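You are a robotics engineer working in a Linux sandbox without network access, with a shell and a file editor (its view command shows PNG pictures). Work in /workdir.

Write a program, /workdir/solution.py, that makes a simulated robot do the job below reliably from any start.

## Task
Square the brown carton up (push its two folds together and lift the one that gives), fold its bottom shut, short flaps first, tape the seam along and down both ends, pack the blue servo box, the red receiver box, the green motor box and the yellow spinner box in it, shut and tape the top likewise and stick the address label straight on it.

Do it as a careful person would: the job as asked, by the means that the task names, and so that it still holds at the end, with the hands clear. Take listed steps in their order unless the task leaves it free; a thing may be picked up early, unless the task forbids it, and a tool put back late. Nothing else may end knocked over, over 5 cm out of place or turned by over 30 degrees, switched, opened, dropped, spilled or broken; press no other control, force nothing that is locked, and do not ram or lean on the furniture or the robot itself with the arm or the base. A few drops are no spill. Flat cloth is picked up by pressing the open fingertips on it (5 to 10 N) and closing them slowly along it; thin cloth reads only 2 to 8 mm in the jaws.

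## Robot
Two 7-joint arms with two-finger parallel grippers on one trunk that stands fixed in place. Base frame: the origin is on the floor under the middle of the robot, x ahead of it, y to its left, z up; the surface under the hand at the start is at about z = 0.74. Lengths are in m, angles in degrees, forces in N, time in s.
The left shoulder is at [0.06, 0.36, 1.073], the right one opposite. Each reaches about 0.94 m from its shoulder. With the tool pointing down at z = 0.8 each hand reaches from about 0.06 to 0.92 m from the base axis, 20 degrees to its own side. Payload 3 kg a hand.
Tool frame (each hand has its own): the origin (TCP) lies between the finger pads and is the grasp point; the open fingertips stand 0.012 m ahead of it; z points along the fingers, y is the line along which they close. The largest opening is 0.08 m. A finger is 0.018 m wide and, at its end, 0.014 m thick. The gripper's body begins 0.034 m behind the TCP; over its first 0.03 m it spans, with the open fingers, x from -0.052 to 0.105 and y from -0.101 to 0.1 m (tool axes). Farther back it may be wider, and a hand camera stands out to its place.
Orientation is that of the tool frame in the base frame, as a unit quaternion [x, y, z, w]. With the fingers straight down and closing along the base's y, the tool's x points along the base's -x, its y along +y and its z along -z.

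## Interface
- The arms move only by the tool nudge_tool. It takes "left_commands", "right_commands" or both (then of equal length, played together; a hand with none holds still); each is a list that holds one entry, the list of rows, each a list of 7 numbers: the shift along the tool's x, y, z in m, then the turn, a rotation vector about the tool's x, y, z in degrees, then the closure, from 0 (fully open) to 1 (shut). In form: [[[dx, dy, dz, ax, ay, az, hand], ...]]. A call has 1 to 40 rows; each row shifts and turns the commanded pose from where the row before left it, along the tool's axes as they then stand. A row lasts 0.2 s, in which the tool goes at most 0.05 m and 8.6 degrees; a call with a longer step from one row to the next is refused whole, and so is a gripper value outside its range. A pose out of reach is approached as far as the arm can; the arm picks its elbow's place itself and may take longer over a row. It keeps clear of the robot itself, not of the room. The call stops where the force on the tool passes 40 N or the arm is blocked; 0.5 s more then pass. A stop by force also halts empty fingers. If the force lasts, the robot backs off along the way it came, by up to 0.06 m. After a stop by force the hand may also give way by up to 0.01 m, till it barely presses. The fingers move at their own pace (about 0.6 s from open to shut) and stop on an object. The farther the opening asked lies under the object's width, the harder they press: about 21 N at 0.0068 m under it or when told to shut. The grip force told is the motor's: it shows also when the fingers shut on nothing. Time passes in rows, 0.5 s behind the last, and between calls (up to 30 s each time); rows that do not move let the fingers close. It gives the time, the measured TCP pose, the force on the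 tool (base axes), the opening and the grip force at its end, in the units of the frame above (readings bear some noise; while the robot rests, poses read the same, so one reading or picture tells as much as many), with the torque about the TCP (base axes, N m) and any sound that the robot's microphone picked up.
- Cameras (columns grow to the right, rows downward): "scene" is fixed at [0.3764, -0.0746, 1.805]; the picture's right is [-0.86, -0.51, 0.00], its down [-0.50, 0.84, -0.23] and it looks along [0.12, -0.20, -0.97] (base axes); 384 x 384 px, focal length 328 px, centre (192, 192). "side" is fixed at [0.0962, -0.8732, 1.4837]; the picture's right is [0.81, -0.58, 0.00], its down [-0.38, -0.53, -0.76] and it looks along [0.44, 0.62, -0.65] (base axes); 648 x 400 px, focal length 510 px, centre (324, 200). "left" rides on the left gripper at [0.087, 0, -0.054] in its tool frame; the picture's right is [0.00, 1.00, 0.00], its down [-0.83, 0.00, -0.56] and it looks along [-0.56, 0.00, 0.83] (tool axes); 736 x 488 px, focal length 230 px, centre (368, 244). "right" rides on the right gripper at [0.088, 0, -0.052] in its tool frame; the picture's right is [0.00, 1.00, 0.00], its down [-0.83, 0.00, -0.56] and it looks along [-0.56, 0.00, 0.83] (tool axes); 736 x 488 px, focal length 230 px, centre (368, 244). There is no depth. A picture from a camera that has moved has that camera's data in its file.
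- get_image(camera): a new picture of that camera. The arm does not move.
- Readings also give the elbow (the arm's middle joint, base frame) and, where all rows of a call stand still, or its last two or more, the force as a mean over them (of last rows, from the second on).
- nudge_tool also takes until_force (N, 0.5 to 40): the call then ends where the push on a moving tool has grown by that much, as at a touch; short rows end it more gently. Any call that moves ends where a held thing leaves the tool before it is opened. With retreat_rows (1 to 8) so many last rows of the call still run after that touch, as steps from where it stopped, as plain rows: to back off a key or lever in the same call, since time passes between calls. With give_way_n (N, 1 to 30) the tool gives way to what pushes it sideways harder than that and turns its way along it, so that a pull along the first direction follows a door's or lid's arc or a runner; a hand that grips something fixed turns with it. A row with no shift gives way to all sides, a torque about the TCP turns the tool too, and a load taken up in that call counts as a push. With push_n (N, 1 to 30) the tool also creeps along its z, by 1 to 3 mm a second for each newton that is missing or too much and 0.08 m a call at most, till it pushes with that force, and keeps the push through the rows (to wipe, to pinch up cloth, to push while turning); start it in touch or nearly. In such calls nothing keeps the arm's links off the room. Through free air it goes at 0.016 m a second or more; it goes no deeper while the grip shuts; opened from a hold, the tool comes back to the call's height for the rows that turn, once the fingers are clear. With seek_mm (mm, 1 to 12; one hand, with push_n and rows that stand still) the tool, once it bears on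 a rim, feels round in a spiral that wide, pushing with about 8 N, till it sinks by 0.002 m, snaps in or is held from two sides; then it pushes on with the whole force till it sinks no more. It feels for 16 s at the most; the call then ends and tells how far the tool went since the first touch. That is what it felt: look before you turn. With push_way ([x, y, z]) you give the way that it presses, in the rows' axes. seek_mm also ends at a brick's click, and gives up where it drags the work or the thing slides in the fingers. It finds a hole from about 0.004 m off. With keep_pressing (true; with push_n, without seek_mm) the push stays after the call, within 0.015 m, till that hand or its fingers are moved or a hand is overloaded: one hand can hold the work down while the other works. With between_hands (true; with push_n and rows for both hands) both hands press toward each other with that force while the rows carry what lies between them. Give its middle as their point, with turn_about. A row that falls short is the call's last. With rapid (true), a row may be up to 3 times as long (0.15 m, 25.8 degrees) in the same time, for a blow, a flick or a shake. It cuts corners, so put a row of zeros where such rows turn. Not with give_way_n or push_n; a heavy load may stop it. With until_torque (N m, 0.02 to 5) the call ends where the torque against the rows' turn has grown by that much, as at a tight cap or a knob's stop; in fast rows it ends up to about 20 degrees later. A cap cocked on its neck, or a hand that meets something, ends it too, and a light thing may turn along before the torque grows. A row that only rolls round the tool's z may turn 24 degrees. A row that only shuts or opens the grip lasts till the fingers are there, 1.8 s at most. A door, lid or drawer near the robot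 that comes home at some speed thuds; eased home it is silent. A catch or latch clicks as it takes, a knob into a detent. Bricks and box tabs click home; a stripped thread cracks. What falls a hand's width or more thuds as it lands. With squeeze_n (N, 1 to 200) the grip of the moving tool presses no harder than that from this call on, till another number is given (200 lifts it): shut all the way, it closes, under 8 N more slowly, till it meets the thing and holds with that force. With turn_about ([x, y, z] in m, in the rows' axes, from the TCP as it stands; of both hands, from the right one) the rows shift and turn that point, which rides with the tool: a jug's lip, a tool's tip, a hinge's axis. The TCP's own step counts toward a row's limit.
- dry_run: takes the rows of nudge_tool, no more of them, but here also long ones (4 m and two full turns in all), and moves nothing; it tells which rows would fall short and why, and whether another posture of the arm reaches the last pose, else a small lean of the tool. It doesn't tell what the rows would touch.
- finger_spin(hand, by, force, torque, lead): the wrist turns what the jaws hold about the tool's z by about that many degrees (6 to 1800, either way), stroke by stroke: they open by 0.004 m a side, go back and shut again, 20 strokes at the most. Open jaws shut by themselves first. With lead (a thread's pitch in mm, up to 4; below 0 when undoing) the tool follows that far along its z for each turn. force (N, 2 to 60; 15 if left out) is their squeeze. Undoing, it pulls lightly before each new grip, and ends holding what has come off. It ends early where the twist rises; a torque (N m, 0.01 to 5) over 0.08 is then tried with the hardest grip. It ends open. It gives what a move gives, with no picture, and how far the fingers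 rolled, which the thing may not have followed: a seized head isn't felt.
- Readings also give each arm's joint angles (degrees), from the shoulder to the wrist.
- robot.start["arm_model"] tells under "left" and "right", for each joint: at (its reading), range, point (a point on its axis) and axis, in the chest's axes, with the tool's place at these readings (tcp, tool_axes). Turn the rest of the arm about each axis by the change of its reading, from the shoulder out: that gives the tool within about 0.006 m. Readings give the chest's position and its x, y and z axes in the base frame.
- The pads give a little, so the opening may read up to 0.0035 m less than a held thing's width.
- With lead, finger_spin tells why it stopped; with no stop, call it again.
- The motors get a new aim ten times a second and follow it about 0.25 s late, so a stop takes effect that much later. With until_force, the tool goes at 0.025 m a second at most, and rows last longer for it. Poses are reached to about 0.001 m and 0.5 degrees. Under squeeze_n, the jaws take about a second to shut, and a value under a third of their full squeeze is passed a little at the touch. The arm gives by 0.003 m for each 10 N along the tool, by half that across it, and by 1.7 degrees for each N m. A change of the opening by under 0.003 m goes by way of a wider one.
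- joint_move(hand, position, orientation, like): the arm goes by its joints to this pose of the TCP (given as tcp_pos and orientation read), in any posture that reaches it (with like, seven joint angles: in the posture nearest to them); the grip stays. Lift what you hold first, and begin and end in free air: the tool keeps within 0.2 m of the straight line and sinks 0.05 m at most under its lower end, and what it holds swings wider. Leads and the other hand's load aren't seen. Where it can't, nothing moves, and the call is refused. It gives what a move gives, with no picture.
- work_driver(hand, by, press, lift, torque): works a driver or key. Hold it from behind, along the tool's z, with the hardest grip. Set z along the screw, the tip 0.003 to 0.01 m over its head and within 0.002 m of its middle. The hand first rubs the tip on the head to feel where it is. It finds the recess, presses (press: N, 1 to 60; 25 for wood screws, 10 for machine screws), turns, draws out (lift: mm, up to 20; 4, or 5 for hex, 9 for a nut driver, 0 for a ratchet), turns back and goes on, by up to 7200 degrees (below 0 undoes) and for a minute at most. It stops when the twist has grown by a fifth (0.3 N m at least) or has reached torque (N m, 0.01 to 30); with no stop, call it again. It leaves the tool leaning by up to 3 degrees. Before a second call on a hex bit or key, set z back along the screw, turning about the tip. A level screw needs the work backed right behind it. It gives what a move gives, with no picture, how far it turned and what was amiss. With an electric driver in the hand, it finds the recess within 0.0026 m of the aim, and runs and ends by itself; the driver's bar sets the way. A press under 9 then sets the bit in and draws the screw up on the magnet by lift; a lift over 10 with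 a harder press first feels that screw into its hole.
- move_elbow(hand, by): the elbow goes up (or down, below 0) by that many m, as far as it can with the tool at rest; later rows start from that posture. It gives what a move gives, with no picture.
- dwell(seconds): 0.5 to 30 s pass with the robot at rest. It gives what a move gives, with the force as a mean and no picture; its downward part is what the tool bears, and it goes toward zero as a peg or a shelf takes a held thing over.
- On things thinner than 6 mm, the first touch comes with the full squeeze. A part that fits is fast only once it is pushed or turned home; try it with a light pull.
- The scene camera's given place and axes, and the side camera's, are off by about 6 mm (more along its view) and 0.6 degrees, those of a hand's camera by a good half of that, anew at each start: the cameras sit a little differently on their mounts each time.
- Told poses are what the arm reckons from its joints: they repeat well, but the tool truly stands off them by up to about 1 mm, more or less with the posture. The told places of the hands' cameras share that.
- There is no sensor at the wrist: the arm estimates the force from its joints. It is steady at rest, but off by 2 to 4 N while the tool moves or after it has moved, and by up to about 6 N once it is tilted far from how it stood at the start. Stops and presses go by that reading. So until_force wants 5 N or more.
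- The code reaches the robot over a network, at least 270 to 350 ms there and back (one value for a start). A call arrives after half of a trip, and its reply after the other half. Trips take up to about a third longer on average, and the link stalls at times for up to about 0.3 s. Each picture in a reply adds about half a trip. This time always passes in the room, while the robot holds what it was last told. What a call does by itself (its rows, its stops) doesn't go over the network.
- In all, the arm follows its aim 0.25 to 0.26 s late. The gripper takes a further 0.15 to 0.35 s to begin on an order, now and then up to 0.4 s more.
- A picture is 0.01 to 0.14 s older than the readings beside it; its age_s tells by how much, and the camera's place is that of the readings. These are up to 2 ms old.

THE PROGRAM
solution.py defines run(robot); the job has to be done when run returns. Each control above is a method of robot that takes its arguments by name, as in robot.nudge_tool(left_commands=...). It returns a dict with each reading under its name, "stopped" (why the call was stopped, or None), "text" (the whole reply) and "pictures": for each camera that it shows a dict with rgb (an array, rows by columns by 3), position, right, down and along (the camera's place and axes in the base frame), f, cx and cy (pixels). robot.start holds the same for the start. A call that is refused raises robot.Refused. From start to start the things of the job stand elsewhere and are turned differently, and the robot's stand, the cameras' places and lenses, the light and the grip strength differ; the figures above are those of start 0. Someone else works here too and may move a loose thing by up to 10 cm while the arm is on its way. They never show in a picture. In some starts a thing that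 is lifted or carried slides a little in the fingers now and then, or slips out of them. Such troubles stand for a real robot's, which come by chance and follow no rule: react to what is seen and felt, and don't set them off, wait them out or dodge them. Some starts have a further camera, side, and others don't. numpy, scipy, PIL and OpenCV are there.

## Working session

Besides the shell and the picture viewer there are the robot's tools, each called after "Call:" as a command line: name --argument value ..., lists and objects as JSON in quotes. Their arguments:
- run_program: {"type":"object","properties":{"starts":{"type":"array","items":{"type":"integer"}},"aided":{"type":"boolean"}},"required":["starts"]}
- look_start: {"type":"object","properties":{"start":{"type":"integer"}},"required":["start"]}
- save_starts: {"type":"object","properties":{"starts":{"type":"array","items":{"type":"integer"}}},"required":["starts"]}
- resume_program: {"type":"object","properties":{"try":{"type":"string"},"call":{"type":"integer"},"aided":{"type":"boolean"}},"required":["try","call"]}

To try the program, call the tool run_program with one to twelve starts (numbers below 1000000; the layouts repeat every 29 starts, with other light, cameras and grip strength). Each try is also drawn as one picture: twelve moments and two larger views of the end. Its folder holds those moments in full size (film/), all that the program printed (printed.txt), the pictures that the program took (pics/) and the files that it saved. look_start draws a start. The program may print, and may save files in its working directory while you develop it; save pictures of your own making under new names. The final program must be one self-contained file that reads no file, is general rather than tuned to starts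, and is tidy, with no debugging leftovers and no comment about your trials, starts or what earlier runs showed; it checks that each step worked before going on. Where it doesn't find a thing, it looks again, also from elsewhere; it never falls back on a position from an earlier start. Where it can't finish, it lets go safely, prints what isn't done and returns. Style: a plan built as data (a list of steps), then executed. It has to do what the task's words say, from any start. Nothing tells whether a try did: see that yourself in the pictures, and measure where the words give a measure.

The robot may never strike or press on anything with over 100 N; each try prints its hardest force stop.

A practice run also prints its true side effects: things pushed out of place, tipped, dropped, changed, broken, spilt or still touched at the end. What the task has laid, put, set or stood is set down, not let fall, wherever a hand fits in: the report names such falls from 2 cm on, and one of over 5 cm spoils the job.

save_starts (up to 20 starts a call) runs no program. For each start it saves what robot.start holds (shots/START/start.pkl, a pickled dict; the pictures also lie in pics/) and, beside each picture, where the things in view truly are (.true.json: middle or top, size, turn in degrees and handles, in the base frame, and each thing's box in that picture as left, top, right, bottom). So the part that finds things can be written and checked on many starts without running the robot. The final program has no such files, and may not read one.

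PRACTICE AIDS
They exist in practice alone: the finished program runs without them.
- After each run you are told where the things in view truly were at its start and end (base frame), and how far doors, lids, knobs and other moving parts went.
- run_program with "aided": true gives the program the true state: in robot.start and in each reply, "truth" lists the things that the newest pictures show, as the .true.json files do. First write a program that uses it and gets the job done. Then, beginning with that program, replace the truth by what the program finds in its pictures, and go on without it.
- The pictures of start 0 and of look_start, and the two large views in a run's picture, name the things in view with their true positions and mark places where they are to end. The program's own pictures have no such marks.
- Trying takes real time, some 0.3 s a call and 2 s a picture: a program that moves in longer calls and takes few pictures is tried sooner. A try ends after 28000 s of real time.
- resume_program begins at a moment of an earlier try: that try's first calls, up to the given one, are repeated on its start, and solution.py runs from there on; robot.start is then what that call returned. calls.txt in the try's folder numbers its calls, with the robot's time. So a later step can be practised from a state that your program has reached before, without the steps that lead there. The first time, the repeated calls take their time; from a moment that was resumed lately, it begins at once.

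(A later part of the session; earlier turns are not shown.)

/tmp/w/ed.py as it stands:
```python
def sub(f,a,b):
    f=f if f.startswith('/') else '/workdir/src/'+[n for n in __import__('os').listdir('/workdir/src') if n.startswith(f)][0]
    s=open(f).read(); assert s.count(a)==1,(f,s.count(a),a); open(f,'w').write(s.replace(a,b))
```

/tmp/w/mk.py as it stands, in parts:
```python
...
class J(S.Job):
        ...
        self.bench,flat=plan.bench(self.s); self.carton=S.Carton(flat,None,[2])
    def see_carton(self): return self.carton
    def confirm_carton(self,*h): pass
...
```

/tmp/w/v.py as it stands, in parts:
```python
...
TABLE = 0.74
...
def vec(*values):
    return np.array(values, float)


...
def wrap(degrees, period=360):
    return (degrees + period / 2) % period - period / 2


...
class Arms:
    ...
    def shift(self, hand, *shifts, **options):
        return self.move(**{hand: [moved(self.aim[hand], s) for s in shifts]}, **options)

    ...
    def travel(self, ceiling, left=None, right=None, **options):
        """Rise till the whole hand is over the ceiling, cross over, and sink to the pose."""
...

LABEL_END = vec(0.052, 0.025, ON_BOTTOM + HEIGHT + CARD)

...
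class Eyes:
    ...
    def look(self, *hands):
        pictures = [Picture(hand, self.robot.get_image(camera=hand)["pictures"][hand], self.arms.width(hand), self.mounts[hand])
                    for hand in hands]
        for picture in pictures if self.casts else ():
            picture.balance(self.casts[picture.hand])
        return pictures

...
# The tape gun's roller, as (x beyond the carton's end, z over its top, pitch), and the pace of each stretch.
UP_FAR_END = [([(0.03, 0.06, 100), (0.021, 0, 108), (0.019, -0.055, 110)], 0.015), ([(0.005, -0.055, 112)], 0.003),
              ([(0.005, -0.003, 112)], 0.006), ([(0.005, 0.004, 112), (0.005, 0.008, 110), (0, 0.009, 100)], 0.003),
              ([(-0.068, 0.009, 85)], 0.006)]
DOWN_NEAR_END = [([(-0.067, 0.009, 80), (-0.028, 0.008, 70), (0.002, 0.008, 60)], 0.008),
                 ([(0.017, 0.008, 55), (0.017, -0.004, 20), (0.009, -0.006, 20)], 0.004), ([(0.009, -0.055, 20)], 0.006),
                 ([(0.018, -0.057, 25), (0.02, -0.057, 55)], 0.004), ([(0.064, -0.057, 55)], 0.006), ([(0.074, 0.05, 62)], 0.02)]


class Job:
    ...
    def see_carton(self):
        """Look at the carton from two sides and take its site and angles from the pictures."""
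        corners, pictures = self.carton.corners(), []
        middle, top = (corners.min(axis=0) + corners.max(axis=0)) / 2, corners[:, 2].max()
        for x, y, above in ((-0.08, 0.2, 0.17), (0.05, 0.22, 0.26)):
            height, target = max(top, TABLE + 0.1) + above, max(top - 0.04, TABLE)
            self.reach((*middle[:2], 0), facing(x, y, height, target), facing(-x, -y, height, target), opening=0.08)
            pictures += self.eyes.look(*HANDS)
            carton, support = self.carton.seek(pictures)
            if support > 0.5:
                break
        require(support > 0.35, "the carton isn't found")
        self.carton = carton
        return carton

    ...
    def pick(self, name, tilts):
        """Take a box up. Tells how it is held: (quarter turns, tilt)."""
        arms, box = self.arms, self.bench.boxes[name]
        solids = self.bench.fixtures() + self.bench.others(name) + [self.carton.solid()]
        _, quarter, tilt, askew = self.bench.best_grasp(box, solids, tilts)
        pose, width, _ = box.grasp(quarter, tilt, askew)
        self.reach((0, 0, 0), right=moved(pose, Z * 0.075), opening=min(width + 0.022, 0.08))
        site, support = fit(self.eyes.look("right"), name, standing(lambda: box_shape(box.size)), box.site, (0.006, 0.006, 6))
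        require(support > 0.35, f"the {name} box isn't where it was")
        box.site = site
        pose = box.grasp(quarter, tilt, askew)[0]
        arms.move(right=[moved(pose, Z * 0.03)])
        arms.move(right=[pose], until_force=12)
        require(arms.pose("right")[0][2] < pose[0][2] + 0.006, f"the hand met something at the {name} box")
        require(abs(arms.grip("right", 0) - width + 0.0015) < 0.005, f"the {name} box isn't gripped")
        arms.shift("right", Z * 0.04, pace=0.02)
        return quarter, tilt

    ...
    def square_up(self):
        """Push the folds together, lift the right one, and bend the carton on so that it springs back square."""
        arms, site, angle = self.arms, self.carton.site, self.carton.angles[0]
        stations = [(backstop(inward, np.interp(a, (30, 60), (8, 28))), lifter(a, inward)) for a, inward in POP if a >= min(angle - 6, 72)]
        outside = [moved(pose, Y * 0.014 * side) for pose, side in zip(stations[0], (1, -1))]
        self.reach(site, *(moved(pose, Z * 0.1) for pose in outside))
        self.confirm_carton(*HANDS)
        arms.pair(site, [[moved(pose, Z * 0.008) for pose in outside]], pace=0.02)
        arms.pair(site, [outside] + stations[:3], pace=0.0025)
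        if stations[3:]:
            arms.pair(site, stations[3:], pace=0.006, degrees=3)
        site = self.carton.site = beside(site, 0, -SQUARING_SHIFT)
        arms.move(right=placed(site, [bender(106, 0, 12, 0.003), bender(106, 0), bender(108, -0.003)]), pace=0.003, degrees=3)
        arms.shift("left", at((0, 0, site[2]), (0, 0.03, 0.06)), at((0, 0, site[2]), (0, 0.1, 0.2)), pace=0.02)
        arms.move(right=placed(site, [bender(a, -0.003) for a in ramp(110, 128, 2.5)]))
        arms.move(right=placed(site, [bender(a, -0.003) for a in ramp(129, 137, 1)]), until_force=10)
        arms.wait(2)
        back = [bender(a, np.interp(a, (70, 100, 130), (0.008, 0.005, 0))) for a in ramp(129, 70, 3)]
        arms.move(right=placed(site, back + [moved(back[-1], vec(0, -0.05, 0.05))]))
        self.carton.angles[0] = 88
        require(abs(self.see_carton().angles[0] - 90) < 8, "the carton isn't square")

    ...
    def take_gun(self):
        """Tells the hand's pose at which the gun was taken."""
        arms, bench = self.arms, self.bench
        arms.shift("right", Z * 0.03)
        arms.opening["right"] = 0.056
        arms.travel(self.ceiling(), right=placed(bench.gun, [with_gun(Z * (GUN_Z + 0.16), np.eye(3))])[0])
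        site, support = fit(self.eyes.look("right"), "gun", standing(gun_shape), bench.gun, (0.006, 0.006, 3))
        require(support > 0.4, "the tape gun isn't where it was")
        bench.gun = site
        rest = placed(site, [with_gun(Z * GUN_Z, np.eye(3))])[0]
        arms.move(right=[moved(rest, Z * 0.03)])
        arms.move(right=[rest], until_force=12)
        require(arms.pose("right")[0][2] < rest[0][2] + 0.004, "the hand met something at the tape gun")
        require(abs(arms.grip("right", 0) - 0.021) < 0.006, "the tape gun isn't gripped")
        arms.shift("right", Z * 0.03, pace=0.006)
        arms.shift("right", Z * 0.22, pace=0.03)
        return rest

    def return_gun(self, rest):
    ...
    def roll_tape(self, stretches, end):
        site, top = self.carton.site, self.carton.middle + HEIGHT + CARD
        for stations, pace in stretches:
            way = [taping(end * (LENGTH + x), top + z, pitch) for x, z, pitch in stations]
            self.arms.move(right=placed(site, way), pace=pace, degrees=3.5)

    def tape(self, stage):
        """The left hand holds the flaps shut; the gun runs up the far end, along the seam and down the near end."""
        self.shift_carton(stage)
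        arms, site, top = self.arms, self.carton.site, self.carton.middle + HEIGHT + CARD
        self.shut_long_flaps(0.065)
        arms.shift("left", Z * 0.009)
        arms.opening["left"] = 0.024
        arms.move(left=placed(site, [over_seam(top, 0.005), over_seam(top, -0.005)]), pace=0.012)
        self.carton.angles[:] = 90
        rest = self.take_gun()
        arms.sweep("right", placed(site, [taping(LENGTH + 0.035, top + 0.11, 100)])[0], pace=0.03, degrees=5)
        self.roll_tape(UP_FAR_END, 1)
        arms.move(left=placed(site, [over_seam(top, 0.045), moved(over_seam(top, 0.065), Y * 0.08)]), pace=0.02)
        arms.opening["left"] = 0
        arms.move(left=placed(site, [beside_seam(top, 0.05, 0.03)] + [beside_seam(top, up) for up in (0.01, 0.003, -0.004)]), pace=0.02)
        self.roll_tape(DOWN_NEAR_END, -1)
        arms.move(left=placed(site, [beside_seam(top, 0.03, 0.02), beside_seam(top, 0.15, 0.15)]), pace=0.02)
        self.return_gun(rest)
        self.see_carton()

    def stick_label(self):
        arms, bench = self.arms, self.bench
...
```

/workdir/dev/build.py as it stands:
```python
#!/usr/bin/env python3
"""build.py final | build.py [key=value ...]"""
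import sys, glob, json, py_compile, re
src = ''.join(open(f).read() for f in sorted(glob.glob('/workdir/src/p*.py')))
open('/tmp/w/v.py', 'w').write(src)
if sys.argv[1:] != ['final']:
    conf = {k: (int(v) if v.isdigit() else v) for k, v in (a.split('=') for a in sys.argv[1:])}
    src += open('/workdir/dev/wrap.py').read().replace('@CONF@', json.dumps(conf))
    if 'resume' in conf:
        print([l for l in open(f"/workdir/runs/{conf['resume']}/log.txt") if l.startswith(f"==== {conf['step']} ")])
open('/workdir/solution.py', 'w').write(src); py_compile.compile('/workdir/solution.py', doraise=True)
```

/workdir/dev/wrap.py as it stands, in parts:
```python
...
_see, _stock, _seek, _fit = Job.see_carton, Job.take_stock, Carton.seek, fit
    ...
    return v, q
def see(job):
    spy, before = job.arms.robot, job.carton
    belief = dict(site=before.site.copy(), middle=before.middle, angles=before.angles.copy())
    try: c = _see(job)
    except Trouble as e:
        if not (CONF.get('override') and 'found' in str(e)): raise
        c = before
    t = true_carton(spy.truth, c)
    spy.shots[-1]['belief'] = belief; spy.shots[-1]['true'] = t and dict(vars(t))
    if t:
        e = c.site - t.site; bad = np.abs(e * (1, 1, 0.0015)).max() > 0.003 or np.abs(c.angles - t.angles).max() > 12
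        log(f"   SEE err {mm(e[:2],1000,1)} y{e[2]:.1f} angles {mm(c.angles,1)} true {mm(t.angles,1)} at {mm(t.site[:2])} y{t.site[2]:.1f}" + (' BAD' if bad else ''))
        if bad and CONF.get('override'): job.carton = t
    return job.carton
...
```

```bash
cd /tmp/w; cat > e.py <<'EOF'
from ed import sub
sub('p6','''UP_FAR_END = [([(0.03, 0.06, 100), (0.021, 0, 108), (0.019, -0.055, 110)], 0.015), ([(0.005, -0.055, 112)], 0.003),
              ([(0.005, -0.003, 112)], 0.006), ([(0.005, 0.004, 112), (0.005, 0.008, 110), (0, 0.009, 100)], 0.003),
              ([(-0.068, 0.009, 85)], 0.006)]
DOWN_NEAR_END = [([(-0.067, 0.009, 80), (-0.028, 0.008, 70), (0.002, 0.008, 60)], 0.008),
                 ([(0.017, 0.008, 55), (0.017, -0.004, 20), (0.009, -0.006, 20)], 0.004), ([(0.009, -0.055, 20)], 0.006),
                 ([(0.018, -0.057, 25), (0.02, -0.057, 55)], 0.004), ([(0.064, -0.057, 55)], 0.006), ([(0.074, 0.05, 62)], 0.02)]
''','''UP_FAR_END = [([(0.03, 0.06, 100), (0.021, 0, 108), (0.019, -0.052, 112)], 0.015), ([(0.004, -0.039, 112)], 0.003),
              ([(0.004, -0.003, 112)], 0.006), ([(0.004, 0.004, 112), (0.004, 0.007, 110), (0, 0.008, 100)], 0.003),
              ([(-0.068, 0.008, 85)], 0.006)]
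DOWN_NEAR_END = [([(-0.067, 0.008, 80), (-0.028, 0.008, 70), (0.002, 0.008, 60)], 0.008),
                 ([(0.016, 0.008, 55), (0.015, -0.003, 20), (0.006, -0.005, 20)], 0.004), ([(0.006, -0.042, 20)], 0.006),
                 ([(0.018, -0.05, 25), (0.02, -0.05, 55)], 0.004), ([(0.064, -0.05, 55)], 0.006), ([(0.074, 0.05, 62)], 0.02)]

# Where the cameras look at the carton from, as (x, y, height over it) in its frame; the right one opposite.
SIDE_VIEWS, END_VIEWS = ((-0.08, 0.2, 0.17), (0.05, 0.22, 0.26)), ((-0.22, 0.03, 0.11), (-0.15, 0.15, 0.2))
''')
sub('p6','''    def see_carton(self):''','''    def see_carton(self, views=SIDE_VIEWS):''')
sub('p6','''in ((-0.08, 0.2, 0.17), (0.05, 0.22, 0.26)):''','''in views:''')
sub('p6','''        self.return_gun(rest)
        self.see_carton()
''','''        self.return_gun(rest)
        self.see_carton(END_VIEWS)
        self.see_carton()
''')
sub('p6','''        arms.shift("right", Z * 0.22, pace=0.03)
''','''        arms.shift("right", Z * 0.22, pace=0.03)
        self.eyes.look("right")
''')
sub('p6','''        self.roll_tape(UP_FAR_END, 1)
''','''        self.eyes.look("right")
        self.roll_tape(UP_FAR_END, 1)
''')
sub('p6','''        site = self.carton.site
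        arms.travel(TABLE + 0.28''','''        self.eyes.look("right")
        site = self.carton.site
        arms.travel(TABLE + 0.28''')
sub('p3','LABEL_END = vec(0.052, 0.025,','LABEL_END = vec(0.056, 0.035,')
sub('/workdir/dev/wrap.py','def see(job):','def see(job, *a):')
sub('/workdir/dev/wrap.py','try: c = _see(job)','try: c = _see(job, *a)')
sub('/tmp/w/mk.py','def see_carton(self)','def see_carton(self,*a)')
EOF
python3 e.py; /workdir/dev/build.py override=1 attempts=1; python3 mk.py 3 14 25
```

```text
     pack the yellow spinner box right 6 [0.71, -0.7, 0.98] z [-0.2, 0.0, -1.0] rows 2
     fold the top's short flaps right 14 [0.33, -0.34, 0.88] z [-0.0, 0.1, -1.0] rows 5
3 t775 strain {'left': -17, 'right': 14} 0.52,-0.30,0 0.51,-0.32,5 0.51,-0.33,0 | b:0.56,-0.12,-90>0.65,-0.06,-90 r:0.47,-0.09,-98>0.42,-0.06,-90 g:0.56,-0.22,-92>0.40,-0.72,-90 y:0.68,-0.26,176>0.71,-0.70,-270
     tape the bottom left 4 [0.63, -0.27, 0.94] z [0.0, -0.5, -0.9] rows 6
14 t716 strain {'left': 4, 'right': -1} 0.53,-0.30,0 0.56,-0.31,0 0.53,-0.32,0 | g:0.55,-0.09,64>0.66,-0.04,90
     make room right 9 [0.82, 0.01, 0.78] z [0.3, 0.1, -0.9] rows 5
     tape the bottom left 4 [0.63, -0.27, 0.94] z [0.0, -0.5, -0.9] rows 6
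     tape the top left 3 [0.62, -0.28, 0.86] z [0.0, -0.5, -0.9] rows 3
25 t743 strain {'left': 4, 'right': 9} 0.54,-0.30,0 0.56,-0.31,0 0.56,-0.32,0 | b:0.56,-0.17,-17>0.66,-0.01,0 g:0.65,-0.10,180>0.49,0.04,-180 y:0.82,0.01,123>0.80,0.01,90
```

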